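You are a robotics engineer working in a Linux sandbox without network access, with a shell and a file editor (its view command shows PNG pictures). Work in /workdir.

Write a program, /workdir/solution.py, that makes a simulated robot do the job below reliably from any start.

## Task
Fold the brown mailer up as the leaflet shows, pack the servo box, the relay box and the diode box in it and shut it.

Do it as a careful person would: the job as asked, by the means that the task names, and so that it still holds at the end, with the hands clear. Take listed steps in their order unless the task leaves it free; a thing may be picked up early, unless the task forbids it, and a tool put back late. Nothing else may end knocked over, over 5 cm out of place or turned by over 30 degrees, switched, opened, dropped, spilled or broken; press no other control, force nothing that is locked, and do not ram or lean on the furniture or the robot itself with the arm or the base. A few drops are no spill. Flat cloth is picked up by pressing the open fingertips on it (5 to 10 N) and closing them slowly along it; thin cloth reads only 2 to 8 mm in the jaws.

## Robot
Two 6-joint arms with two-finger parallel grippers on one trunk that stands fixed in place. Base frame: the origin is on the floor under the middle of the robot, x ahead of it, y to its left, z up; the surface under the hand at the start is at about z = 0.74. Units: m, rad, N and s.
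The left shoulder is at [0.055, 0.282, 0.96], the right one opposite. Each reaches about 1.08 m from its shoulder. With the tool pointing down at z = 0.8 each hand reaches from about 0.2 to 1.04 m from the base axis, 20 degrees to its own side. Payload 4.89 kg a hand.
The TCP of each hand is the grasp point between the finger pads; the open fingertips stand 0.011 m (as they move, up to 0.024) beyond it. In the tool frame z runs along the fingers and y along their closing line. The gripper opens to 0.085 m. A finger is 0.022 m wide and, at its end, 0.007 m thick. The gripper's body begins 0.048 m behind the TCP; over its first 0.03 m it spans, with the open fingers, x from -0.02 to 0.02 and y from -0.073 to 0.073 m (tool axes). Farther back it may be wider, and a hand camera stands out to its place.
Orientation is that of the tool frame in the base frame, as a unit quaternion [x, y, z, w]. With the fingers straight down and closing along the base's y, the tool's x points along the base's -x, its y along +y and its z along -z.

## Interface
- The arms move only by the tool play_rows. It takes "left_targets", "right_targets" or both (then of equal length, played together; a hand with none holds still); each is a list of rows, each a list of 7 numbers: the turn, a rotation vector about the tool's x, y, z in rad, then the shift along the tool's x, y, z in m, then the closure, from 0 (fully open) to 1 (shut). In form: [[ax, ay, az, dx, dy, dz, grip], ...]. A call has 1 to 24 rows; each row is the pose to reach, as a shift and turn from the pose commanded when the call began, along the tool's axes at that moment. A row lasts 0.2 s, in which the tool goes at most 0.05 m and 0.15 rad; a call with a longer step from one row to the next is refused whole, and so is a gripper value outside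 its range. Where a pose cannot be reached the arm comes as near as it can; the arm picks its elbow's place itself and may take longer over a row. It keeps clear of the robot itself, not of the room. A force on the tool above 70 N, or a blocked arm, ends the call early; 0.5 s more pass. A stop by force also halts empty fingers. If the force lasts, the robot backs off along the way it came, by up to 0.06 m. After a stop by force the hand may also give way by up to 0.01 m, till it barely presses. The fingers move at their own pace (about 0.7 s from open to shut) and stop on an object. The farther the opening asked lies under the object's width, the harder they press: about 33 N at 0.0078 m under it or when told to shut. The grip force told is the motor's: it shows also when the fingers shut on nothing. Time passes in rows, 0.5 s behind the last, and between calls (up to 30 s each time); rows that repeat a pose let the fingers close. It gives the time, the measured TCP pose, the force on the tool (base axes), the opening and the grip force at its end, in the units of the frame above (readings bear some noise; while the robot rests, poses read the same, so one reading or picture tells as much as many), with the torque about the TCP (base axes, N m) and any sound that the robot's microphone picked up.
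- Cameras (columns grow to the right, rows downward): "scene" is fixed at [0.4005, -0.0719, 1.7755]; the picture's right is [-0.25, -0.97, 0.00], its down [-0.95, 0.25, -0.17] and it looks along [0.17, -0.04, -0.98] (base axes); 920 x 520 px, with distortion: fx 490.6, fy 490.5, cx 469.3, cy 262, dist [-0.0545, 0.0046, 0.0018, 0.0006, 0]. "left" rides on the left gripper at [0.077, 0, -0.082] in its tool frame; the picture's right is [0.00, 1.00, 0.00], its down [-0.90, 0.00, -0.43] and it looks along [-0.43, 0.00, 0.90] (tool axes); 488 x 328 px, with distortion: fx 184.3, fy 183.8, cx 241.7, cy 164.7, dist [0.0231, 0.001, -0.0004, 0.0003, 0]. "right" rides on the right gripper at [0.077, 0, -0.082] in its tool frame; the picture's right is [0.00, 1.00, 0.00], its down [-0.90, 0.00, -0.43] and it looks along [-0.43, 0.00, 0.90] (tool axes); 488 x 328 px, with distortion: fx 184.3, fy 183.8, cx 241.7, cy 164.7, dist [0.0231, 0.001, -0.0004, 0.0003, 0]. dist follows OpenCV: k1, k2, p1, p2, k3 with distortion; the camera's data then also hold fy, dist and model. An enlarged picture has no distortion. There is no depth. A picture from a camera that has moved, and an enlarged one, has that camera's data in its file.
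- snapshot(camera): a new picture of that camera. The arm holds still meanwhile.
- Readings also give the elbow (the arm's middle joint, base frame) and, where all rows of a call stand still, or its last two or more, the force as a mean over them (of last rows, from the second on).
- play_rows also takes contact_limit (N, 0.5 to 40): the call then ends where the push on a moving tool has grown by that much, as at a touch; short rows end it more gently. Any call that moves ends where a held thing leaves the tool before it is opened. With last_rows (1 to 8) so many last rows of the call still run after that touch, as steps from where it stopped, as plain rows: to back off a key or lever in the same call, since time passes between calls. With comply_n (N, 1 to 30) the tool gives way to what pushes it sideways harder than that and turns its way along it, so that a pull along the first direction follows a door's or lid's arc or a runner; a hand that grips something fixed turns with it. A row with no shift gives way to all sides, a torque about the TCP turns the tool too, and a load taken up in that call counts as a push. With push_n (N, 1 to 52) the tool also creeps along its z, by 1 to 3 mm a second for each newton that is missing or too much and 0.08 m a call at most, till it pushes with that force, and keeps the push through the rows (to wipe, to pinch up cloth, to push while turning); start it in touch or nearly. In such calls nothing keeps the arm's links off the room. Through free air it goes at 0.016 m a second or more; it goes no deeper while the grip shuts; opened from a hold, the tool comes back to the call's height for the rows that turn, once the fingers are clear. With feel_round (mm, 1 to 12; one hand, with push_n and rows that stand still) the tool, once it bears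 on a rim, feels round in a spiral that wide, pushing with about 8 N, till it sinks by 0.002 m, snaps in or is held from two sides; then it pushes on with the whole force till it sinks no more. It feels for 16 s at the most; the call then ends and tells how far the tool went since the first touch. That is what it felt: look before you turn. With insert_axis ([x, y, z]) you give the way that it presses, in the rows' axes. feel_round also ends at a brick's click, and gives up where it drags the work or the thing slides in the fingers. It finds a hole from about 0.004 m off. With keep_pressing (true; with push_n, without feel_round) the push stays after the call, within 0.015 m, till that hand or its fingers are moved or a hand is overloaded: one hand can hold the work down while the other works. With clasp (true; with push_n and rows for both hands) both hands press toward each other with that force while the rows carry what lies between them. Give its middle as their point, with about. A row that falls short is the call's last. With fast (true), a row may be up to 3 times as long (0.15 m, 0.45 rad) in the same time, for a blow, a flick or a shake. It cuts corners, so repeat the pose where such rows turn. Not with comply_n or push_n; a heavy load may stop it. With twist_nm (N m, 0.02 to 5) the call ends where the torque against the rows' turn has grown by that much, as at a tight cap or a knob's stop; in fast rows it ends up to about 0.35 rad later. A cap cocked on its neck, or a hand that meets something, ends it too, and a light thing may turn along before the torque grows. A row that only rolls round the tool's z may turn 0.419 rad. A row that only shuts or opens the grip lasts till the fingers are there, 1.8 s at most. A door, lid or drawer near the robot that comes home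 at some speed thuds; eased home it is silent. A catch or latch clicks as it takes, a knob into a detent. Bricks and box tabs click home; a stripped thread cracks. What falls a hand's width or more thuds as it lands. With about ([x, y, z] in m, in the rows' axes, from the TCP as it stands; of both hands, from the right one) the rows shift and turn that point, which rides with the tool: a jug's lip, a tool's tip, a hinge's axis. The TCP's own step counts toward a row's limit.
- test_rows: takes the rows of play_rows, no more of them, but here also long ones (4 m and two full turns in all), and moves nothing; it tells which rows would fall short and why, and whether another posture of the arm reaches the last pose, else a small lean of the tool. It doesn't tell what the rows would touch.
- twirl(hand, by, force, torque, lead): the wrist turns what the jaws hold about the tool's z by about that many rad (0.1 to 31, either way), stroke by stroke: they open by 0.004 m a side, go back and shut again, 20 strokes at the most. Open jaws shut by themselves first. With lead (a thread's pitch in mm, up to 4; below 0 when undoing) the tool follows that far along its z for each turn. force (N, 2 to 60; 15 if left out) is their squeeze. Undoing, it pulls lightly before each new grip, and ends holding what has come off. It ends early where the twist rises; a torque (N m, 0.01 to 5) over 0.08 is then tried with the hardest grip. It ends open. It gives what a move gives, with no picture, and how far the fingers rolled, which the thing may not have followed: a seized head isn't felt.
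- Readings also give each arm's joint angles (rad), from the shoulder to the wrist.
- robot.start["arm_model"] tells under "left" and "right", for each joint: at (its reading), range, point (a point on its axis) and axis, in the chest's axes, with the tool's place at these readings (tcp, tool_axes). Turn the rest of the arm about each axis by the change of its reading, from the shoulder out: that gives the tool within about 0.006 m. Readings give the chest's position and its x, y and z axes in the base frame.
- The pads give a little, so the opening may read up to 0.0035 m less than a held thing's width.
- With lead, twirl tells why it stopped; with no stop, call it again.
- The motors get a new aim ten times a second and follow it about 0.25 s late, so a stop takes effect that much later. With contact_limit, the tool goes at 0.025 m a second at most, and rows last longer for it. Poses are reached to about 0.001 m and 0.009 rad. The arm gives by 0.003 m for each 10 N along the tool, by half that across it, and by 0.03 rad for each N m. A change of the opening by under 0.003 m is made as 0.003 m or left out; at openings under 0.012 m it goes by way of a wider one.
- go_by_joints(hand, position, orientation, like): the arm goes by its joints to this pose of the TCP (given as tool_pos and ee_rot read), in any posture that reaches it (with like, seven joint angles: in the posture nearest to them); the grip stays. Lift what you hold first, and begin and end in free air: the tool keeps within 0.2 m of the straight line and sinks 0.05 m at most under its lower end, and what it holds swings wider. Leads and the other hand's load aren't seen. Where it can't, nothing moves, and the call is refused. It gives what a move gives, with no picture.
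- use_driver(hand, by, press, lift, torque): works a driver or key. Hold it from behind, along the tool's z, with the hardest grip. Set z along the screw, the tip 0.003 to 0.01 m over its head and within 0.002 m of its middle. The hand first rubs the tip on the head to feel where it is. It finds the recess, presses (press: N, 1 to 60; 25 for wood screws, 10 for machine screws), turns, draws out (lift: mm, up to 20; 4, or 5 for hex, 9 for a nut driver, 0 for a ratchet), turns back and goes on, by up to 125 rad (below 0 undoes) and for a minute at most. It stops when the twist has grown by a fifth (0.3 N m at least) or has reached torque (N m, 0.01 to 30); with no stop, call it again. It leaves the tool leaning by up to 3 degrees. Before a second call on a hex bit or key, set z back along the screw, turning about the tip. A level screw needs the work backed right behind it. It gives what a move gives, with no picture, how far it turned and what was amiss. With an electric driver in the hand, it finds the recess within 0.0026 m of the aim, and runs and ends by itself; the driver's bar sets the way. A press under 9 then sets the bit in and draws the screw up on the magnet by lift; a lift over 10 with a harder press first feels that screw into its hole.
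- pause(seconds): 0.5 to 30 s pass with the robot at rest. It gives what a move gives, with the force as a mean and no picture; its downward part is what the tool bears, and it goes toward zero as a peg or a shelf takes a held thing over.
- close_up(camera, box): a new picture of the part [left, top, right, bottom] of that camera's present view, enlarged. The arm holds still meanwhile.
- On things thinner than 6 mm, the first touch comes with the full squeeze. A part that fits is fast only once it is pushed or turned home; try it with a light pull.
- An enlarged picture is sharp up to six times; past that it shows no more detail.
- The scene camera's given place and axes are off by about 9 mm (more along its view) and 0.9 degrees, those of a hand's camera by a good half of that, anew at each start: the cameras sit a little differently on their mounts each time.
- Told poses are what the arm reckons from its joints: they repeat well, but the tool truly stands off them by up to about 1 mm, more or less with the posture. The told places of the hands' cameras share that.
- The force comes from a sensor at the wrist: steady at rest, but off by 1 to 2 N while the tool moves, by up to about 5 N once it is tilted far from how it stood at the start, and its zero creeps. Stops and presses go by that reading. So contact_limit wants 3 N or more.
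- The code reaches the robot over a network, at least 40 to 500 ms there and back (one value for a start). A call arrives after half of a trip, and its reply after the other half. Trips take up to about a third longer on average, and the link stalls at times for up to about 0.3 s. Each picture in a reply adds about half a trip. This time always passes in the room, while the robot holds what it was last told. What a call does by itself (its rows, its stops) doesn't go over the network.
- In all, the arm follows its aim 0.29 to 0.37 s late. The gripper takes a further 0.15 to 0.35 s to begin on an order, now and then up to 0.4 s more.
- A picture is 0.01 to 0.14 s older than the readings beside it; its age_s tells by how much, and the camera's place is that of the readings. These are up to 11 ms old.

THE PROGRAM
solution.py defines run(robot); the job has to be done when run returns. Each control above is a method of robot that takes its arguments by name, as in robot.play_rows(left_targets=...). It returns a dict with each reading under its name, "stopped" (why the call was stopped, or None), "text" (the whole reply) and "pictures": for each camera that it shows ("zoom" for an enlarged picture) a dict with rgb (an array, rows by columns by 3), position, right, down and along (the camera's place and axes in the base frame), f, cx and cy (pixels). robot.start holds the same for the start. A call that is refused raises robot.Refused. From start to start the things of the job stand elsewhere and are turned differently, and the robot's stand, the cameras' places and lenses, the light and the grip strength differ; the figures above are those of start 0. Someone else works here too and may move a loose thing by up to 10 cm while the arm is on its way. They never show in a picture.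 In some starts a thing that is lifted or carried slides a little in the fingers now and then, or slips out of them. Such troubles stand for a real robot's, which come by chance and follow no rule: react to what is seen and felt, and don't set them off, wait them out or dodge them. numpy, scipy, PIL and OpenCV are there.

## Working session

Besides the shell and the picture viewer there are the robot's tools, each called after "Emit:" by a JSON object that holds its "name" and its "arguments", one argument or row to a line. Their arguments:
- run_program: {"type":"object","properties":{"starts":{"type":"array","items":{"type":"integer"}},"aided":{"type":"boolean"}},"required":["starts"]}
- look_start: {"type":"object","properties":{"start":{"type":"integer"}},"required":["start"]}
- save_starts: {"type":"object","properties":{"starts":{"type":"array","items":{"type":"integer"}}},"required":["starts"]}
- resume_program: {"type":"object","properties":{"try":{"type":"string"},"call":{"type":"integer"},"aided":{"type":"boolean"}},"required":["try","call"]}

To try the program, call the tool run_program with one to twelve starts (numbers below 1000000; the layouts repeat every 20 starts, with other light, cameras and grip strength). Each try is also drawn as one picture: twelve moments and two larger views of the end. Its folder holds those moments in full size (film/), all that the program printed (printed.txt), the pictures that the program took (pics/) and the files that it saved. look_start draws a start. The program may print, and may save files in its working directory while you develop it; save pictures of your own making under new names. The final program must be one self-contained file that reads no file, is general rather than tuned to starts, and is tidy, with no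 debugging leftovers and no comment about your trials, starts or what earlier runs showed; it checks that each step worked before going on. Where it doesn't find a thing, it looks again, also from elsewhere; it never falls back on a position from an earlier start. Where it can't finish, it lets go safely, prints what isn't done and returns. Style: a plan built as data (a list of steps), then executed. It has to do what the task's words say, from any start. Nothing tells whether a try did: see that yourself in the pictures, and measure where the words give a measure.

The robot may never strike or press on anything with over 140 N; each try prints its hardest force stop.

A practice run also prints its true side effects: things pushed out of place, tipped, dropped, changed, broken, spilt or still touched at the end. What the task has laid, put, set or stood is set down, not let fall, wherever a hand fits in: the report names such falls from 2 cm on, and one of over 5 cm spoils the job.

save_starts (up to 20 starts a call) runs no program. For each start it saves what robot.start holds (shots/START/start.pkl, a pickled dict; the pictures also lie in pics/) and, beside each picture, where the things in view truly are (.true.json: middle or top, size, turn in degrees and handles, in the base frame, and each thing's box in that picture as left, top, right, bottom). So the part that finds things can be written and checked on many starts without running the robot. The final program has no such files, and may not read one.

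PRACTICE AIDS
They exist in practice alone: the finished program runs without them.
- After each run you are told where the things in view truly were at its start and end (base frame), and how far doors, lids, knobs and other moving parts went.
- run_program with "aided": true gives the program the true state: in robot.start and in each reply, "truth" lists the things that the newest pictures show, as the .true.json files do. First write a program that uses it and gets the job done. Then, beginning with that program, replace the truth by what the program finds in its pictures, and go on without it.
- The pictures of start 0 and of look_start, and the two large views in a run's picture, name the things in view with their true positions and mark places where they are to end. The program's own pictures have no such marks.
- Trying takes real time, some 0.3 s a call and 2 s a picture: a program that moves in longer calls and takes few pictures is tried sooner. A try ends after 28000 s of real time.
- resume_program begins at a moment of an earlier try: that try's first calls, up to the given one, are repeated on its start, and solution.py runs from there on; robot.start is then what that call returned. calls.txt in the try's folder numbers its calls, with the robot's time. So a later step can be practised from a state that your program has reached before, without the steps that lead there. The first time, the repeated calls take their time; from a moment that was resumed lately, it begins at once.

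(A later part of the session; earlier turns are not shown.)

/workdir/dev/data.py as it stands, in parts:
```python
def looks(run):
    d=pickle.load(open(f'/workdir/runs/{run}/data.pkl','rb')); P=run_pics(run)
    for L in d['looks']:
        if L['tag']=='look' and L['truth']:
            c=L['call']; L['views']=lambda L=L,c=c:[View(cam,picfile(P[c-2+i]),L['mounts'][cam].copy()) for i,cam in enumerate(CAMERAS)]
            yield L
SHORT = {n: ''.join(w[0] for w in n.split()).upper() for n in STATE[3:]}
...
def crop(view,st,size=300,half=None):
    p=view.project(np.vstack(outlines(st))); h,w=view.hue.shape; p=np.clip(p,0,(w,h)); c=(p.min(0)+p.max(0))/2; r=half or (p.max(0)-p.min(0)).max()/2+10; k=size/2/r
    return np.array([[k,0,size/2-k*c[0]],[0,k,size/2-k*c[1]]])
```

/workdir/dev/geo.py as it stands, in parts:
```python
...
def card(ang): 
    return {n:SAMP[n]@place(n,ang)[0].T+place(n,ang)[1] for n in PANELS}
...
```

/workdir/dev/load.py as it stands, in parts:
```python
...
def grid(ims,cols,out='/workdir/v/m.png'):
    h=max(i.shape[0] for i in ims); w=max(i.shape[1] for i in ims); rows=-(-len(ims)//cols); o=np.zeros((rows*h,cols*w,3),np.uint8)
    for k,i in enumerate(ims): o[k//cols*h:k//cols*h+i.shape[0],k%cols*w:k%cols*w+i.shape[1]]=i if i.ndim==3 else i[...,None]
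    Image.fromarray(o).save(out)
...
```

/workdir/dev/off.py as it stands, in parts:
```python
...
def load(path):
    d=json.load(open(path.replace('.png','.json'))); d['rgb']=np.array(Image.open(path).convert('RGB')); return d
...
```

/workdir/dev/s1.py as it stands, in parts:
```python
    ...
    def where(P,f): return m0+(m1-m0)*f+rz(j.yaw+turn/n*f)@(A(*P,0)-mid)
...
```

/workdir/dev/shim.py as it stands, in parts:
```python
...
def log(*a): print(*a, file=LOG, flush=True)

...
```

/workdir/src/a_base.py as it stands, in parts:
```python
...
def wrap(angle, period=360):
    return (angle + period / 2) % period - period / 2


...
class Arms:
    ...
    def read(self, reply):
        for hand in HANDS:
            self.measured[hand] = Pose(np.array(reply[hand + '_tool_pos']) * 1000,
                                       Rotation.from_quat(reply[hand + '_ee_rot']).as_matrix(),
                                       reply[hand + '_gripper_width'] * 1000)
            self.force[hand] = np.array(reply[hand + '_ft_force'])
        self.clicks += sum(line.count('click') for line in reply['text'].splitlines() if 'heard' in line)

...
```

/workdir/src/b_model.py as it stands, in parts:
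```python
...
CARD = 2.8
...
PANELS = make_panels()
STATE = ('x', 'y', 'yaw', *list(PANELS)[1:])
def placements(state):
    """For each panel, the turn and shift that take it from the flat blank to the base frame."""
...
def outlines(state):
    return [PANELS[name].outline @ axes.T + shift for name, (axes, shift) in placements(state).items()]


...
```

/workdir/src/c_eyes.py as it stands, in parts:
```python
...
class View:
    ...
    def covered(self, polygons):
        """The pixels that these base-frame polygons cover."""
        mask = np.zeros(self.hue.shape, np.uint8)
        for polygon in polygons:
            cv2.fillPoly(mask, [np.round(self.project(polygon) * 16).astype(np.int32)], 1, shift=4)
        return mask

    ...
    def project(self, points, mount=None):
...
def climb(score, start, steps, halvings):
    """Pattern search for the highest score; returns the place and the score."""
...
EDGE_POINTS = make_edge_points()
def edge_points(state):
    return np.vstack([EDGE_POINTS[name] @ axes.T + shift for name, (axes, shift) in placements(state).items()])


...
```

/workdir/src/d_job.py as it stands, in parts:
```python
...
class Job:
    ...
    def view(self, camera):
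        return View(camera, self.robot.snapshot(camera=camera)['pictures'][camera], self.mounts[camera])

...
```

```bash
cd /workdir; cat src/f_plan.py; cat dev/shim.py dev/data.py dev/load.py dev/build.py dev/ed.py
```

```text
# ---------------------------------------------------------------- the plan

Step = namedtuple('Step', 'words action check tries', defaults=[None, 4])


def held(hand, where, action):
    """The action, done while the other hand holds the mailer down."""
    def held_action(job):
        for _ in range(4):
            if job.is_holding(OTHER[hand], where):
                return action(job)
            job.hold(OTHER[hand], where)
            job.release(hand)
            job.stand_by(hand)
            job.look()
        raise Trouble('the mailer does not stay under the hand')
    return held_action


def fold(words, action, hand, hold, angles, **details):
    """A step after which each crease named in `angles` has to rest between its least and most angle."""
    def check(job):
        job.stand_by(hand)
        job.look({crease: usual for crease, (_, usual, _) in angles.items()})
        return all(least <= job.state[crease] <= most for crease, (least, _, most) in angles.items())
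    return Step(words, held(hand, hold, partial(action, hand=hand, **details)), check)


def side_wall(hand, hold):
    """Only the clicks tell a latched side wall from one that rests beside its slots."""
    step = fold(f'roll the {hand} side wall in', roll_side_wall, hand, hold,
                {f'{hand} outer wall': (75, 90, 105), f'{hand} wall top': (0, 80, 180),
                 f'{hand} inner wall': (0, 100, 180)})
    return step._replace(check=lambda job: step.check(job) and job.tabs_home[hand] >= 2, tries=6)


def blank_is_placed(job):
    find_blank(job)
    return at_work_place(job)


def clear_hands(job):
    for hand in HANDS:
        job.release(hand)
        job.stand_by(hand)


PLAN = [
    Step('find the mailer', find_blank),
    Step('calibrate the cameras', calibrate),
    Step('find the boxes and a place to work', survey),
    *(Step(f'set the {name} aside', partial(set_aside, name=name), partial(is_aside, name=name), 5)
      for name in ('relay box', 'diode box', 'servo box')),
    Step('find the mailer again', find_blank),
    Step('move the mailer to the work place', move_blank, blank_is_placed, 6),
    Step('calibrate the cameras at the work place', calibrate),
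    fold('raise the front wall', raise_front_wall, 'right', 'floor', {'front wall': (45, 60, 100)}),
    fold('break the back crease', break_back_crease, 'right', 'back wall',
         {'back wall': (8, 18, 100), 'front wall': (45, 60, 100)}),
    fold('raise the back wall', swing_back_wall, 'right', 'side flap', {'back wall': (50, 63, 100)}),
    fold('set the back wall upright', overfold_back_wall, 'right', 'side flap', {'back wall': (80, 88, 105)}),
    fold('set the front wall upright', overfold_front_wall, 'right', 'side flap', {'front wall': (80, 90, 105)}),
    *(fold(f'fold the {hand} {wall} ear in', fold_ear, hand, 'side flap', {f'{hand} {wall} ear': (65, 82, 120)},
           wall=wall) for hand in ('right', 'left') for wall in ('back', 'front')),
    fold('square the front and back walls', square_walls, 'left', 'side flap',
         {'front wall': (82, 88, 100), 'back wall': (82, 88, 100)}),
    side_wall('left', 'side flap'),
    side_wall('right', 'side wall'),
    fold('crease the tuck flap', break_tuck_flap, 'right', 'side wall',
         {'lid': (-40, -23, -10), 'tuck flap': (35, 52, 90)}),
    *(Step(f'pack the {name}', held('right', 'side wall', partial(pack, name=name)), partial(is_packed, name=name), 5)
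      for name in SLOTS),
    *(fold(f'fold the {hand} wing in', fold_wing, hand, 'side wall', {f'{hand} wing': (85, 93, 120)})
      for hand in ('right', 'left')),
    fold('shut the lid', shut_lid, 'left', 'side wall', {'lid': (85, 90, 100), 'tuck flap': (80, 89, 100)}),
    Step('take the hands away', clear_hands),
]


def let_go(job, hand):
    """Set down a box that the hand holds, open the fingers and lift them clear."""
    job.holds.pop(hand, None)
    with suppress(Trouble, job.robot.Refused):
        aim, opening = job.arms.aim[hand], job.arms.measured[hand].opening
        if opening > max(aim.opening + 4, 15):
            job.go(hand, [within_reach(hand, aim).raised(TABLE + 2 - aim.tip[2])], contact_limit=6)
        job.go(hand, [job.arms.aim[hand].opened(min(opening + 10, OPEN))])
        job.back_out(hand, max(TABLE + 130 - job.arms.aim[hand].tip[2], 20))


def succeeds(job, step, part):
    """Run a step's action or check; after trouble, free the hands that don't hold the mailer down."""
    try:
        return part(job) is not False
    except (Trouble, job.robot.Refused) as trouble:
        print(f'Trouble in "{step.words}": {trouble}')
        for hand in HANDS:
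            if hand not in job.holds:
                let_go(job, hand)
        return False


def carry_out(job, step):
    for _ in range(step.tries):
        done = succeeds(job, step, step.action)
        if succeeds(job, step, step.check) if step.check else done:
            return True
    return False


def run(robot):
    job = Job(robot)
    for index, step in enumerate(PLAN):
        if not carry_out(job, step):
            for hand in HANDS:
                let_go(job, hand)
            print('Not done:', '; '.join(step.words for step in PLAN[index:]))
            return
    print('The mailer is folded, packed and shut.')


# ================================================================ development shim
import pickle, time, base64, traceback
np.set_printoptions(precision=1, suppress=True, linewidth=200)
SHORT = {n: ''.join(w[0] for w in n.split()).upper() for n in STATE[3:]}
SHORT.update({'lid': 'LID', 'left wing': 'LLW', 'right wing': 'RLW'})
LOG = open('log.txt', 'w')
def log(*a): print(*a, file=LOG, flush=True)

class Spy:
    def __init__(s, robot, n=0):
        s.r, s.n, s.start, s.Refused, s.truth, s.t, s.shots = robot, n, robot.start, robot.Refused, {}, robot.start['t'], []
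        s.seen = {}; s.job = None
    def __getattr__(s, name):
        def call(**k):
            s.n += 1
            rep = getattr(s.r, name)(**k); s.t = rep.get('t', s.t)
            tr = rep.get('truth')
            if name in ('snapshot', 'close_up'):
                tr = (tr.get('things', tr) if isinstance(tr, dict) else tr) or []
                for t in tr:
                    n = t['name'].replace('brown mailer ', '').replace('lid wing', 'wing'); s.truth[n] = t; s.seen[n] = s.n
            else:
                extra = [l for l in rep['text'].split('\n') if l.strip() and not l.startswith(('left_', 'right_', 't:', 'chest', 'left joints allow', 'right joints allow', 'stops so far'))]
                j = s.job; hs = [h for h in HANDS if h + '_targets' in k]
                if j is not None and j.state is not None:
                    def d(h):
                        p = Pose(np.array(rep[h + '_tool_pos']) * 1000, Rotation.from_quat(rep[h + '_ee_rot']).as_matrix(), rep[h + '_gripper_width'] * 1000)
                        return f"{h[0]}{'*' if h in hs else ''} {(p.tip - j.origin) @ j.axes} w{p.opening:.1f} F{np.array(rep[h + '_ft_force']) @ j.axes}"
                    log('    ', s.n, f'{s.t:.0f}', *[d(h) for h in (hs + [h for h in HANDS if h not in hs])], str(extra)[:170] if extra and not rep.get('stopped') else '')
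                if rep.get('stopped'): log('   STOP', s.n, rep['stopped'][:(170 if '70 N' in rep['stopped'] else 60)])
            return rep
        return call

def true_state(spy, old):
    T = spy.truth; fresh = {n for n, k in spy.seen.items() if k > spy.n - 3}
    if 'brown mailer' not in fresh: return None
    m = T['brown mailer']; src = [(0, 0)]; dst = [m['centre'][:2]]
    for n, p in {'front wall': (0, -54), 'back wall': (0, 54), 'left outer wall': (-88, 0), 'right outer wall': (88, 0), 'lid': (0, 112), 'tuck flap': (0, 216.6), 'left inner wall': (-153.3, 0), 'right inner wall': (153.3, 0), 'left wall top': (-146.4, 0), 'right wall top': (146.4, 0)}.items():
        if n in fresh and T[n]['pivot'][2] < .743: src.append(p); dst.append(T[n]['pivot'][:2])
    src = np.array(src, float); dst = np.array(dst) * 1000; a = src - src.mean(0); b = dst - dst.mean(0)
    yaw = np.degrees(np.arctan2((a[:, 0] * b[:, 1] - a[:, 1] * b[:, 0]).sum(), (a * b).sum()))
    yaw = m['yaw'] + np.clip(wrap(yaw - m['yaw']), -.5, .5) if len(src) > 1 else m['yaw']
    c = dst.mean(0) - turn(Z, yaw)[:2, :2] @ src.mean(0)
    st = {**old, 'x': c[0], 'y': c[1], 'yaw': yaw}; known = {n for n in STATE[3:] if n in fresh}
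    st.update({n: float(T[n]['now']) for n in known})
    for n in fresh:
        if n.endswith(' ear'):
            w = n.split()[1] + ' wall'
            if w not in known:
                p = (np.array(T[n]['pivot']) * 1000 - (*c, TABLE)) @ turn(Z, yaw); st[w] = np.degrees(np.arctan2(p[2] - 1.4, (-p[1] if 'front' in w else p[1]) - 54))
    for h in HANDS:
        n = h + ' wall top'
        if n in fresh and h + ' outer wall' not in known:
            p = (np.array(T[n]['pivot']) * 1000 - (*c, TABLE)) @ turn(Z, yaw); st[h + ' outer wall'] = np.degrees(np.arctan2(p[2] - 1.4, abs(p[0]) - 88)); known.add(h + ' outer wall')
        n = h + ' inner wall'
        if n in fresh and T[n]['pivot'][2] < .76:
            for k in (' outer wall', ' wall top'):
                if h + k not in known: st[h + k] = 0.; known.add(h + k)
    return st, known, m['tilt']

def show(st, known=None):
    return f"({st['x']:.1f},{st['y']:.1f},{st['yaw']:.1f}) " + ' '.join(f"{SHORT[n]}{'' if known is None or n in known else '?'}={st[n]:.0f}" for n in STATE[3:] if abs(st[n]) >= 2.5)

DATA = {'looks': [], 'steps': []}
def save(): pickle.dump(DATA, open('data.pkl', 'wb'))
def compare(job, tag, before=None, creases=(), count=3):
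    spy = job.robot; got = true_state(spy, getattr(job, 'true', job.state))
    rec = dict(tag=tag, call=spy.n, count=count, before=before, creases=creases, seen=dict(job.state), mounts={k: v.copy() for k, v in job.mounts.items()}, truth=got, boxes={n: spy.truth.get(n) for n in BOX_COLOURS})
    DATA['looks'].append(rec)
    if got is None: log('  LOOK', spy.n, tag, 'seen', show(job.state)); return
    st, known, tilt = got; job.true = st
    err = {n: job.state[n] - st[n] for n in STATE}
    log('  LOOK', spy.n, tag, show(st, known), f'tilt {tilt}' if tilt else '', f"| err {err['x']:.1f},{err['y']:.1f},{wrap(err['yaw']):.1f}", *[f'{SHORT[n]}{err[n]:+.0f}' for n in STATE[3:] if n in known and abs(err[n]) > 4])
    if OPT.get('truth') and tag == 'look':
        st.update({n: v for n, v in dict(creases).items() if n not in known and (n.split()[-1] not in ('wall', 'top') or n.split()[0] not in HANDS or job.tabs_home[n.split()[0]])}); job.state = dict(st)

_look = Job.look
def look(job, creases=(), *a, **k):
    before = dict(job.state); t0 = time.process_time()
    try: return _look(job, creases, *a, **k)
    finally: compare(job, 'look', before, creases)
Job.look = look
_find = find_blank
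def find_blank(job):
    v = _find(job); compare(job, 'blank'); return v
PLAN = [s._replace(action=find_blank) if s.action is _find else s for s in PLAN]
_see = see_box
def see_box(job, hand, name, *a, **k):
    r = _see(job, hand, name, *a, **k); t = job.robot.truth.get(name); b = job.boxes[name]
    DATA['looks'].append(dict(tag='box', call=job.robot.n, name=name, hand=hand, truth=t, box=tuple(b), found=bool(r), mounts={k: v.copy() for k, v in job.mounts.items()}))
    log('  BOX', job.robot.n, name, bool(r), np.array(b[:3]), b.size, f'{b.fit:.2f}', *(['err', vec(b.x - t['centre'][0] * 1000, b.y - t['centre'][1] * 1000, wrap(b.yaw - t['yaw'], 180)), 'tilt', t['tilt']] if t else []))
    return r

def run(robot):
    res = pickle.loads(base64.b64decode(OPT['resume'])) if 'resume' in OPT else None
    if res: robot.start['pictures'] = {'scene': {**res['scene'], 'rgb': np.full((520, 920, 3), 99, np.uint8)}}
    spy = Spy(robot, res['call'] if res else 0); job = Job(spy); spy.job = job; first = 0; tries = []
    if res:
        first = [s.words for s in PLAN].index(res['words']); job.__dict__.update(res['job']); job.arms.aim = {h: Pose(*p) for h, p in res['aim'].items()}
        job.boxes = {n: Box(*b) for n, b in job.boxes.items()}
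        if job.room is not None: job.room = job.room.astype(float)
    try:
        for index, step in list(enumerate(PLAN))[first:]:
            d = {k: v for k, v in job.__dict__.items() if k not in ('robot', 'arms', 'overview')}; d['boxes'] = {n: tuple(b) for n, b in job.boxes.items()}
            if job.room is not None: d['room'] = np.minimum(job.room, 255).astype(np.uint8)
            DATA['steps'].append(pickle.dumps(dict(words=step.words, call=spy.n, job=d, aim={h: tuple(p) for h, p in job.arms.aim.items()})))
            if step.words == OPT.get('until'): break
            log(f'STEP {index} call {spy.n} t {spy.t:.0f} {step.words}'); count = [0]
            def action(job, step=step): count[0] += 1; log(' TRY', count[0]); step.action(job)
            ok = carry_out(job, step._replace(action=action))
            if step.action is calibrate: compare(job, 'calibrated', count=7); log('  mounts', {k: (v * (1000, 1000, 1000, 1, 1, 1)).round(1) for k, v in job.mounts.items()})
            if step.action is survey: log('  work place', job.work_place)
            if count[0] > 1: tries.append(f'{step.words} x{count[0]}')
            save()
            if not ok:
                print('FAILED', index, step.words, 'call', spy.n); log('FAILED', step.words); [let_go(job, h) for h in HANDS]; break
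        else: print('ALL DONE')
    except Exception: print(traceback.format_exc()[-600:]); log(traceback.format_exc())
    save(); print('; '.join(tries), f't {spy.t:.0f}'); log('END', spy.n, spy.t)
    if hasattr(job, 'true'): print(show(job.true))
def looks(run):
    d=pickle.load(open(f'/workdir/runs/{run}/data.pkl','rb')); P=run_pics(run)
    for L in d['looks']:
        if L['tag']=='look' and L['truth']:
            c=L['call']; L['views']=lambda L=L,c=c:[View(cam,picfile(P[c-2+i]),L['mounts'][cam].copy()) for i,cam in enumerate(CAMERAS)]
            yield L
SHORT = {n: ''.join(w[0] for w in n.split()).upper() for n in STATE[3:]}
SHORT.update({'lid': 'LID', 'left wing': 'LLW', 'right wing': 'RLW'})
def show(st): return f"({st['x']:.1f},{st['y']:.1f},{st['yaw']:.1f}) " + ' '.join(f"{SHORT[n]}={st[n]:.0f}" for n in STATE[3:] if abs(st[n]) >= 2.5)
def crop(view,st,size=300,half=None):
    p=view.project(np.vstack(outlines(st))); h,w=view.hue.shape; p=np.clip(p,0,(w,h)); c=(p.min(0)+p.max(0))/2; r=half or (p.max(0)-p.min(0)).max()/2+10; k=size/2/r
    return np.array([[k,0,size/2-k*c[0]],[0,k,size/2-k*c[1]]])
import json,pickle,glob,sys,time,os
from PIL import Image
for f in sorted(glob.glob('/workdir/src/[a-z]_*.py')): exec(compile(open(f).read(),f,'exec'))
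np.set_printoptions(precision=2,suppress=True,linewidth=200)
def shot(s):
    st=pickle.load(open(f'/workdir/shots/{s}/start.pkl','rb')); T={}
    for f in glob.glob(f'/workdir/shots/{s}/pics/*.true.json'):
        d=json.load(open(f)); T.update({t['name']:t for t in (d.get('things',d) if isinstance(d,dict) else d)})
    return st,T
def picfile(f):
    d=json.load(open(f[:-4]+'.json')); d['rgb']=np.array(Image.open(f).convert('RGB')); return d
def grid(ims,cols,out='/workdir/v/m.png'):
    h=max(i.shape[0] for i in ims); w=max(i.shape[1] for i in ims); rows=-(-len(ims)//cols); o=np.zeros((rows*h,cols*w,3),np.uint8)
    for k,i in enumerate(ims): o[k//cols*h:k//cols*h+i.shape[0],k%cols*w:k%cols*w+i.shape[1]]=i if i.ndim==3 else i[...,None]
    Image.fromarray(o).save(out)
import re as _re
def run_pics(run):
    """call number -> picture file"""
    d=f'/workdir/runs/{run}'
    calls=[int(l.split()[0]) for l in open(d+'/calls.txt') if l.split()[-1] in('snapshot','close_up')]
    fs=sorted((f for f in glob.glob(d+'/pics/*.png') if not os.path.basename(f).startswith('000')),key=lambda f:int(os.path.basename(f).split('_')[0]))
    return dict(zip(calls[len(calls)-len(fs):],fs))
"""build.py final | build.py [truth=1] [until=words] [resume=RUN:step index]"""
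import sys,glob,pickle,base64,py_compile,zlib
src=''.join(open(f).read() for f in sorted(glob.glob('/workdir/src/[a-z]_*.py')))
if sys.argv[1:]!=['final']:
    opt=dict(a.split('=',1) for a in sys.argv[1:])
    if 'resume' in opt:
        run,k=opt['resume'].split(':'); d=pickle.load(open(glob.glob(f'/workdir/runs/{run}*/**/data.pkl',recursive=True)[0],'rb'))
        steps=[pickle.loads(s) for s in d['steps']]; s=[s for s in steps if k in s['words']][0]
        import json; s['scene']=json.load(open(sorted(glob.glob(f'/workdir/runs/{run}*/pics/*_scene.json'))[0]))
        print('resume at call',s['call'],s['words']); opt['resume']=base64.b64encode(pickle.dumps(s)).decode()
    src+=f'\nOPT = {opt!r}\n'+open('/workdir/dev/shim.py').read()
    if 'extra' in opt: src+=open('/workdir/dev/'+opt['extra']).read()
open('/workdir/solution.py','w').write(src); py_compile.compile('/workdir/solution.py',doraise=True)
def sub(f,a,b):
    p='/workdir/'+f; s=open(p).read(); assert s.count(a)==1,(f,a,s.count(a)); open(p,'w').write(s.replace(a,b))
def between(f,a,b,new):
    """replace from a up to (not including) b; b=None: to the end"""
    p='/workdir/'+f; s=open(p).read(); assert s.count(a)==1,(f,a,s.count(a)); i=s.index(a); j=s.index(b,i+1) if b else len(s); open(p,'w').write(s[:i]+new+s[j:])
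```

```bash
cd /workdir; cat > dev/t1.py <<'EOF'
exec(open('/workdir/dev/load.py').read()); exec(open('/workdir/dev/data.py').read())
run=sys.argv[1]
for i,L in enumerate(looks(run)):
    st,known,tilt=L['truth']
    print(i,L['call'],{SHORT[k]:v for k,v in dict(L['creases']).items()},'|',' '.join(f"{SHORT[n]}{'' if n in known else '?'}={st[n]:.0f}" for n in STATE[3:] if abs(st[n])>=2.5), tilt or '')
EOF
python3 dev/t1.py 041_start4; nproc; free -g | head -2
```

```text
0 99 {} |  
1 109 {'FW': 60} | FW=57 
2 116 {} | FW=57 
3 125 {'BW': 18, 'FW': 90} | FW=89 BW=18 1
4 133 {'BW': 18, 'FW': 60} | FW=57 BW=18 
5 141 {'BW': 63} | FW=57 BW=63 
6 153 {'BW': 88} | FW=53 BW=90 LBE=-32 
7 165 {'FW': 90} | FW=90 BW=90 LFE=-34 LBE=-32 RFE=-34 
8 173 {'RBE': 82} | FW=90 BW=81 LFE=-34 LBE=-32 RFE=-34 RBE?=82 
9 180 {'RFE': 82} | FW=83 BW=81 LFE=-34 LBE=-32 RFE=86 RBE?=82 
10 187 {} | FW=83 BW=81 LFE=-34 LBE?=-32 RFE=86 RBE=87 
11 195 {'LBE': 82} | FW=83 BW=78 LFE=-34 LBE?=82 RFE=86 RBE=87 
12 202 {'LFE': 82} | FW=83 BW=78 LFE=86 LBE?=82 RFE=86 RBE=87 
13 212 {'FW': 88, 'BW': 88} | FW=91 BW=91 LFE=86 LBE?=82 RFE=86 RBE=87 
14 221 {'LOW': 14} | FW=91 BW=91 LFE=86 LBE?=82 LOW?=14 RFE=86 RBE=87 
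15 251 {'LOW': 90, 'LWT': 80, 'LIW': 100} | FW=90 BW=89 LFE=86 LBE?=82 LOW?=90 LWT?=80 LIW?=100 RFE=86 RBE=87 
16 281 {'LOW': 90, 'LWT': 80, 'LIW': 100} | FW=89 BW=89 LFE=86 LBE?=82 LOW?=90 LWT?=80 RFE=86 RBE=86 
17 311 {'LOW': 90, 'LWT': 80, 'LIW': 100} | FW=88 BW=90 LFE=86 LBE?=82 LOW?=90 LWT?=80 RFE=86 RBE=86 
18 326 {'LOW': 90, 'LWT': 80, 'LIW': 100} | FW=88 BW=89 LFE=90 LBE?=82 LOW?=90 LWT=80 LIW?=100 RFE=86 RBE=86 
19 334 {} | FW=88 BW=89 LFE=90 LBE=90 LOW=90 LWT=80 LIW=100 RFE?=86 RBE?=86 
20 343 {'ROW': 14} | FW=88 BW=89 LFE=90 LBE=90 LOW=90 LWT=80 LIW=100 RFE?=86 RBE?=86 ROW?=14 
21 373 {'ROW': 90, 'RWT': 80, 'RIW': 100} | FW=88 BW=89 LFE=90 LBE=90 LOW=90 LWT=80 LIW=99 RFE=86 RBE?=86 ROW?=90 RWT?=80 RIW?=100 
22 389 {'ROW': 90, 'RWT': 80, 'RIW': 100} | FW=89 BW=89 LFE=90 LBE=90 LOW=90 LWT=80 LIW=99 RFE?=86 RBE?=86 ROW?=90 RWT=80 RIW?=100 
23 397 {} | FW=89 BW=89 LFE=90 LBE=90 LOW=90 LWT=80 LIW=99 RFE?=86 RBE?=86 ROW?=90 RWT=80 RIW?=100 1
24 405 {'LID': -23, 'TF': 52} | FW=89 BW=90 LID=-22 TF?=52 LFE=90 LBE=90 LOW=90 LWT=80 LIW=99 RFE?=86 RBE?=86 ROW?=90 RWT=80 RIW?=100 
25 413 {} | FW=89 BW=90 LID=-22 TF?=52 LFE=90 LBE=90 LOW=90 LWT=80 LIW=99 RFE?=86 RBE?=86 ROW?=90 RWT=80 RIW?=100 
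26 460 {} | FW=90 BW=90 LID=-22 TF?=52 LFE=90 LBE?=90 LOW=90 LWT=80 LIW=99 RFE=90 RBE?=86 ROW?=90 RWT=80 RIW?=100 
27 489 {'RLW': 93} | FW=90 BW=90 LID=-21 TF?=52 LFE=90 LBE?=90 LOW=90 LWT=80 LIW=99 RFE=90 RBE?=86 ROW?=90 RWT=80 RIW?=100 RLW=95 
28 497 {} | FW=90 BW=90 LID=-20 TF=49 LFE=90 LBE?=90 LOW?=90 LWT=81 LIW?=99 RFE=90 RBE?=86 ROW=90 RWT=80 RIW=99 RLW=95 
29 511 {'LLW': 93} | FW=90 BW=90 LID=-20 TF=49 LFE=90 LBE?=90 LOW?=90 LWT=81 LIW?=99 LLW=92 RFE?=90 RBE?=86 ROW=90 RWT=80 RIW=99 RLW=95 
30 519 {} | FW=90 BW=90 LID=-20 TF=49 LFE=90 LBE?=90 LOW?=90 LWT=81 LIW?=99 LLW=92 RFE?=90 RBE?=86 ROW=90 RWT=80 RIW=99 RLW=95 
31 530 {'LID': 90, 'TF': 89} | FW=90 BW=91 LID=90 TF=90 LFE=90 LBE?=90 LOW=90 LWT=81 LIW?=99 LLW=92 RFE?=90 RBE?=86 ROW=90 RWT=80 RIW=99 RLW=95 
2
               total        used        free      shared  buff/cache   available
Mem:               3           0           3           0           0           3
```

```bash
cd /workdir; cp -r src src_bak_0830; cat > dev/trk.py <<'EOF'
P_=dict(sig=1.5,k=6,bias=0.4,sil=0.04,floor=0.01,crease=1,prior=0.03)
def sample(image, pixels):
    return cv2.remap(np.asarray(image, np.float32), pixels.astype(np.float32), None, cv2.INTER_LINEAR)

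def prep(view):
    shade=np.log(view.brightness+0.1); gy,gx=np.gradient(shade)
    J=cv2.GaussianBlur(np.dstack([gx*gx,2*gx*gy,gy*gy]),(0,0),P_['sig'])
    on=view.card>0
    E0=P_['k']*np.median((J[...,0]+J[...,2])[on])+P_['floor']**2 if on.any() else 1
    near=cv2.dilate(on.astype(np.uint8),np.ones((5,5)))
    view.edges=np.dstack([J/E0,near]).astype(np.float32)
    view.sums=view.card.astype(np.float32)

BLANK_MAP=np.full((512,512),-1,np.int32)
for i,p in enumerate(PANELS.values()): cv2.fillPoly(BLANK_MAP,[np.round(p.outline[:,1::-1]+220).astype(np.int32)],i)
CREASE=np.array([next((STATE.index(n) for n,q in PANELS.items() if q.parent and (n==name or q.parent==name) and np.linalg.norm(np.cross(pt-q.hinge,q.axis))<0.5),-1) for name in PANELS for pt in EDGE_POINTS[name][:,0]])

def in_sight(view,state,points):
    axes,shift=map(np.array,zip(*placements(state).values()))
    eye=(view.place-shift[:,None])@axes-Z*CARD/2; local=(points-shift[:,None])@axes-Z*CARD/2
    behind=local[...,2]*np.sign(eye[...,2])<-CARD
    part=local[...,2:]/(local[...,2:]-eye[...,2:]+1e-9)
    cell=np.clip(local+part*(eye-local)+220.5,0,511).astype(int)
    return ~(behind&(BLANK_MAP[cell[...,0],cell[...,1]]==np.arange(len(PANELS))[:,None])).any(0)

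def likeness(views,state,parts=False):
    pts=edge_points(state); ang=np.array([state[n] for n in STATE]+[0]); w=np.where(CREASE<0,1,np.clip(abs(ang[CREASE])/45,0,1)/2) if P_['crease'] else 1
    polys=outlines(state); tot=[]
    for v in views:
        p,a=v.project(pts[:,:2]).swapaxes(0,1); t=a-p; ln=np.linalg.norm(t,axis=1)+1e-9; nx,ny=t[:,1]/ln,-t[:,0]/ln
        xx,xy,yy,near=sample(v.edges,p[None])[0].T
        E=np.maximum(xx*nx*nx+xy*nx*ny+yy*ny*ny,0)
        e=((E/(E+1)-P_['bias'])*near*w*np.minimum(ln,1.5)*in_sight(v,state,pts[:,0])).sum()
        m=v.covered(polys); s=cv2.mean(v.sums,m)[0]*cv2.countNonZero(m)
        tot.append((e,s*P_['sil']))
    return np.array(tot) if parts else np.sum(tot)

def track(views,state,expected):
    for v in views: prep(v)
    usual={**state,**expected}
    def score(st): return likeness(views,st)-P_['prior']*sum(min(abs(st[n]-usual[n]),abs(st[n]-state[n])+10,60) for n in STATE[3:])
    def refine(st,steps,halvings):
        x,_=climb(lambda x:score({**st,**dict(zip(steps,x))}),[st[n] for n in steps],list(steps.values()),halvings); return {**st,**dict(zip(steps,x))}
    cands=[]
    for part in ((1,0) if expected else (1,)):
        st={n:state[n]+part*(usual[n]-state[n]) for n in STATE}
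        st=refine(st,{'x':8,'y':8,'yaw':4},2)
        for n in PANELS:
            if n in expected or n.endswith('ear'):
                st=max([st]+[{**st,n:a} for a in range(-45,125,5)],key=score)
        st=refine(st,{**dict.fromkeys(STATE,4),'x':1.5,'y':1.5,'yaw':1},1)
        cands.append(st)
    st=max(cands,key=score)
    return st
EOF
cat > dev/t2.py <<'EOF'
exec(open('/workdir/dev/load.py').read()); exec(open('/workdir/dev/data.py').read()); exec(open('/workdir/dev/trk.py').read())
run=sys.argv[1]; P_.update(eval(f'dict({sys.argv[2]})') if len(sys.argv)>2 else {}); cur=None; out=[]
for i,L in enumerate(looks(run)):
    st,known,tilt=L['truth']; cur=cur or dict(L['before']); t0=time.time(); ex=dict(L['creases'])
    cur=track(L['views'](),cur,ex); out.append(cur); e={n:cur[n]-st[n] for n in STATE}
    print(i,'+'.join(SHORT[k] for k in ex),f"{e['x']:.1f},{e['y']:.1f},{wrap(e['yaw']):.1f}",' '.join(f"{SHORT[n]}{'' if n in known else '?'}={cur[n]:.0f}({st[n]:.0f})" for n in STATE[3:] if abs(e[n])>4),f'{time.time()-t0:.0f}s',flush=True)
pickle.dump(out,open(f'/workdir/v/trk_{run}.pkl','wb'))
EOF
export OMP_NUM_THREADS=1 OPENBLAS_NUM_THREADS=1; (timeout 560 python3 dev/t2.py 041_start4 > v/a.txt &  timeout 560 python3 dev/t2.py 041_start12 > v/b.txt; wait); cat v/a.txt v/b.txt
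```

```text
0  -0.5,0.5,0.2 LBE=-59(1) 3s
1 FW -0.9,-0.4,0.4 LBE=-57(1) 6s
2  -0.7,-0.3,0.5  2s
3 BW+FW -0.7,0.2,0.2 RLW?=-6(0) 6s
4 BW+FW -0.2,-0.6,0.4 LID?=8(0) TF?=-10(0) LFE=5(0) 6s
5 BW -0.3,-0.6,0.4 LID?=8(0) TF?=-8(0) LFE=5(0) LBE=5(0) 4s
6 BW -0.6,0.3,0.6 BW=85(90) LID=8(0) LFE=5(0) RBE?=-28(1) RWT?=-6(0) 5s
7 FW -0.1,0.0,0.4 BW=85(90) LID=8(0) LFE=-7(-34) RBE?=-29(1) RWT?=-6(0) 4s
8 RBE 0.0,-0.0,0.5 TF?=-10(0) LLW=-8(1) RBE?=87(82) RWT?=-6(0) RIW=-6(-0) RLW=-6(0) 5s
9 RFE 0.0,-0.1,0.5 TF?=-10(0) LLW=-8(1) RBE?=89(82) RWT=-6(-0) RIW=-8(-0) RLW=-4(0) 5s
10  0.0,3.4,0.5 TF?=-10(0) LLW=-6(1) RFE=80(86) RWT=-6(-1) RIW=-8(1) RLW=-4(0) 2s
11 LBE 0.0,1.1,-0.0 TF?=-6(0) LBE?=88(82) RIW=-8(1) RLW=-4(0) 7s
12 LFE -0.2,1.5,0.2 TF?=-6(0) LBE?=88(82) RIW=-8(1) RLW=-4(0) 4s
13 FW+BW -1.1,2.0,0.6 LFE=90(86) LBE?=90(82) RFE=90(86) RIW=-8(1) 5s
14 LOW -0.8,1.8,0.1 LFE=90(86) LBE?=88(82) LOW?=0(14) RIW=-8(1) RLW=-4(0) 5s
15 LOW+LWT+LIW -0.7,1.6,0.0 LFE=90(86) LBE?=88(82) LOW?=-2(90) LWT?=2(80) LIW?=2(100) RFE=91(86) RBE=81(87) RIW=-8(1) 8s
16 LOW+LWT+LIW -0.7,1.6,-0.3 LBE?=88(82) LOW?=-2(90) LWT?=2(80) RIW=-8(1) RLW=-6(0) 6s
17 LOW+LWT+LIW -0.7,1.6,-0.3 LBE?=88(82) LOW?=-2(90) LWT?=2(80) LIW=5(-2) RFE=90(86) RIW=-8(1) 7s
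18 LOW+LWT+LIW -0.2,1.8,-0.3 LFE=102(90) LBE?=100(82) LWT=120(80) LIW?=55(100) RIW=-8(1) RLW=-4(0) 7s
19  1.3,2.2,-0.3 LFE=102(90) LBE=101(90) LWT=124(80) LIW=55(100) RIW?=-6(1) 3s
20 ROW 0.3,2.4,-0.3 LFE=104(90) LBE=99(90) LWT=124(80) LIW=55(100) ROW?=2(14) RIW?=-4(1) 5s
21 ROW+RWT+RIW 0.4,0.9,-0.0 LFE=102(90) LBE=97(90) LWT=124(80) LIW=55(99) ROW?=2(90) RWT?=4(80) RIW?=-3(100) 8s
22 ROW+RWT+RIW -0.5,1.2,0.2 LFE=100(90) LBE=97(90) LWT=124(80) LIW=55(99) LLW=-4(0) RWT=75(80) 6s
23  0.3,1.2,0.2 LFE=97(90) LBE=97(90) LWT=124(80) LIW=55(99) RWT=75(80) 2s
24 LID+TF -0.0,-0.1,0.3 LFE=99(90) LBE=97(90) LWT=124(80) LIW=55(99) RWT=75(80) 6s
25  -0.8,0.9,0.2 LFE=97(90) LBE=97(90) LWT=124(80) LIW=55(99) RWT=75(80) 2s
26  -1.0,1.1,0.2 LFE=97(90) LBE?=97(90) LWT=124(80) LIW=55(99) RFE=84(90) RWT=75(80) 2s
27 RLW -1.3,0.1,0.2 LFE=97(90) LBE?=97(90) LWT=124(80) LIW=55(99) RFE=83(90) RWT=75(80) 6s
28  -0.6,-1.6,0.9 LFE=95(90) LBE?=95(90) LWT=124(81) LIW?=57(99) LLW=-4(0) RFE=107(90) RBE?=120(86) RWT=75(80) 2s
29 LLW -1.1,-0.3,0.7 LFE=95(90) LBE?=97(90) LWT=122(81) LIW?=59(99) RFE?=103(90) RBE?=122(86) 5s
30  -1.1,-1.1,0.7 LFE=95(90) LBE?=97(90) LWT=122(81) LIW?=59(99) RFE?=103(90) RBE?=122(86) 2s
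31 LID+TF -0.7,-1.4,0.6 TF=85(90) LFE=95(90) LBE?=95(90) LWT=124(81) LIW?=67(99) RFE?=103(90) RBE?=103(86) RIW=94(99) 6s
0  -1.0,-1.3,0.0 LBE=122(1) RLW?=6(0) 2s
1 FW -0.7,-0.7,-0.5 LBE=122(1) RFE=5(0) RLW?=10(0) 4s
2  -0.7,-0.4,-0.4 LLW=-14(0) 3s
3 BW+FW -1.0,-1.4,0.0 RBE=-3(1) 6s
4 BW+FW -1.0,-0.2,-0.3 LFE=7(0) 6s
5 BW -0.8,-0.2,-0.2 LFE=7(0) 4s
6 BW -0.8,-0.2,-0.2 LFE=7(0) LBE=-5(-20) RBE?=-19(1) 4s
7 FW -0.7,-0.2,-0.1 TF?=-8(-0) LBE=-3(-20) RBE?=-19(1) RLW=-4(0) 5s
8 RBE -0.6,0.6,-0.0 BW=81(77) LID?=-4(1) LLW=-6(0) RLW=-6(0) 5s
9 RFE -0.7,0.3,-0.1 BW=81(77) LID?=-4(1) LLW=-6(0) RLW=-6(0) 5s
10  -0.7,-0.3,0.0 BW=81(77) LID?=-4(1) LLW=-4(0) RBE=81(86) RLW=-8(0) 2s
11 LBE -0.7,-0.3,0.0 LID?=-4(1) LBE?=91(82) LLW=-4(0) RLW=-6(0) 4s
12 LFE 0.0,-0.3,0.0 LID?=-4(1) LBE?=87(82) RLW=-6(0) 5s
13 FW+BW -0.1,-1.2,0.2 LID=-4(1) LBE?=87(82) 5s
14 LOW -0.6,-1.9,0.1 LID?=-4(1) LBE?=87(82) LOW?=5(14) RBE=90(86) 5s
15 LOW+LWT+LIW 0.2,-2.6,-0.2 LID?=-4(1) TF?=6(-0) LFE=96(90) LBE?=102(82) LWT=97(80) LIW?=-45(100) 6s
16  -0.6,0.9,-0.3 LID=-4(1) TF=6(1) LFE=100(90) LBE=112(90) LWT=117(80) LIW=-45(100) RBE?=81(86) 4s
17 ROW -0.8,0.9,-0.3 LID=-4(1) TF=6(1) LFE=100(90) LBE=112(90) LWT=121(80) LIW=-45(100) RFE?=80(85) ROW?=3(14) 4s
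18 ROW+RWT+RIW -1.6,-0.6,-0.4 LID=-4(1) TF?=12(1) LFE=104(90) LBE=98(90) LWT=139(80) LIW=-41(99) RFE?=100(85) RBE?=100(86) RWT=90(80) 8s
19 LID+TF 0.9,-0.8,0.2 LFE=104(90) LBE=100(90) LWT=139(80) LIW=-41(99) RBE?=100(86) RWT=90(80) 6s
20  0.3,0.4,0.3 LFE=104(90) LBE=102(90) LWT=139(80) LIW=-41(99) RFE?=80(85) RBE?=80(86) RWT=92(80) 2s
21  -0.7,-0.2,0.4 LFE?=104(90) LBE?=102(90) LWT=139(80) LIW=-41(99) RFE=100(90) RBE?=100(86) RWT=92(80) 3s
22 RLW -2.0,0.4,-0.2 LFE?=113(90) LBE?=98(90) LWT=149(80) LIW=-45(99) RFE=98(90) RBE?=120(86) RWT=96(80) 5s
23  -1.3,-3.1,0.8 TF=54(49) LFE=104(90) LBE?=102(90) LWT=153(80) LIW?=-41(99) RFE?=104(90) RBE?=122(86) RWT=88(80) 3s
24 LLW 0.3,-2.5,-0.3 LFE=103(90) LBE?=106(90) LWT=153(80) LIW?=-41(99) RFE?=104(90) RBE?=120(86) RWT=88(80) 6s
25  0.2,-1.1,-0.3 LFE=107(90) LBE?=107(90) LWT=149(80) LIW?=-41(99) RFE?=104(90) RBE?=122(86) RWT=92(80) 3s
26 LID+TF 0.0,-2.7,-0.3 TF=83(89) LFE=100(90) LBE?=100(90) LWT=147(80) LIW?=-45(99) RFE?=100(90) RBE?=100(86) RWT=92(80) 6s
```

```bash
cd /workdir; cat > dev/t3.py <<'EOF'
exec(open('/workdir/dev/load.py').read()); exec(open('/workdir/dev/data.py').read()); exec(open('/workdir/dev/trk.py').read())
run=sys.argv[1]; Ls=list(looks(run)); ims=[]
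for i in map(int,sys.argv[2].split(',')):
    L=Ls[i]; vs=L['views'](); st=L['truth'][0]
    for v in [vs[int(k)] for k in sys.argv[3]]:
        prep(v); M=crop(v,st,330); W=lambda im:cv2.warpAffine(im,M,(330,330))
        ims.append(W(np.clip(v.rgb*170,0,255).astype(np.uint8)))
        E=v.edges[...,0]+v.edges[...,2]; e=(255*E/(E+1)).astype(np.uint8); im=W(np.dstack([e,e,np.where(v.card<0,200,e).astype(np.uint8)]))
        pts=edge_points(st)[:,0]; p=v.project(pts[in_sight(v,st,pts)])@M[:,:2].T+M[:,2]
        for q in p: cv2.circle(im,tuple(int(round(a)) for a in q),1,(255,0,0),-1)
        ims.append(im)
grid(ims,4)
EOF
python3 dev/t3.py 041_start12 0,15,23 01
```

```text
(no output)
```

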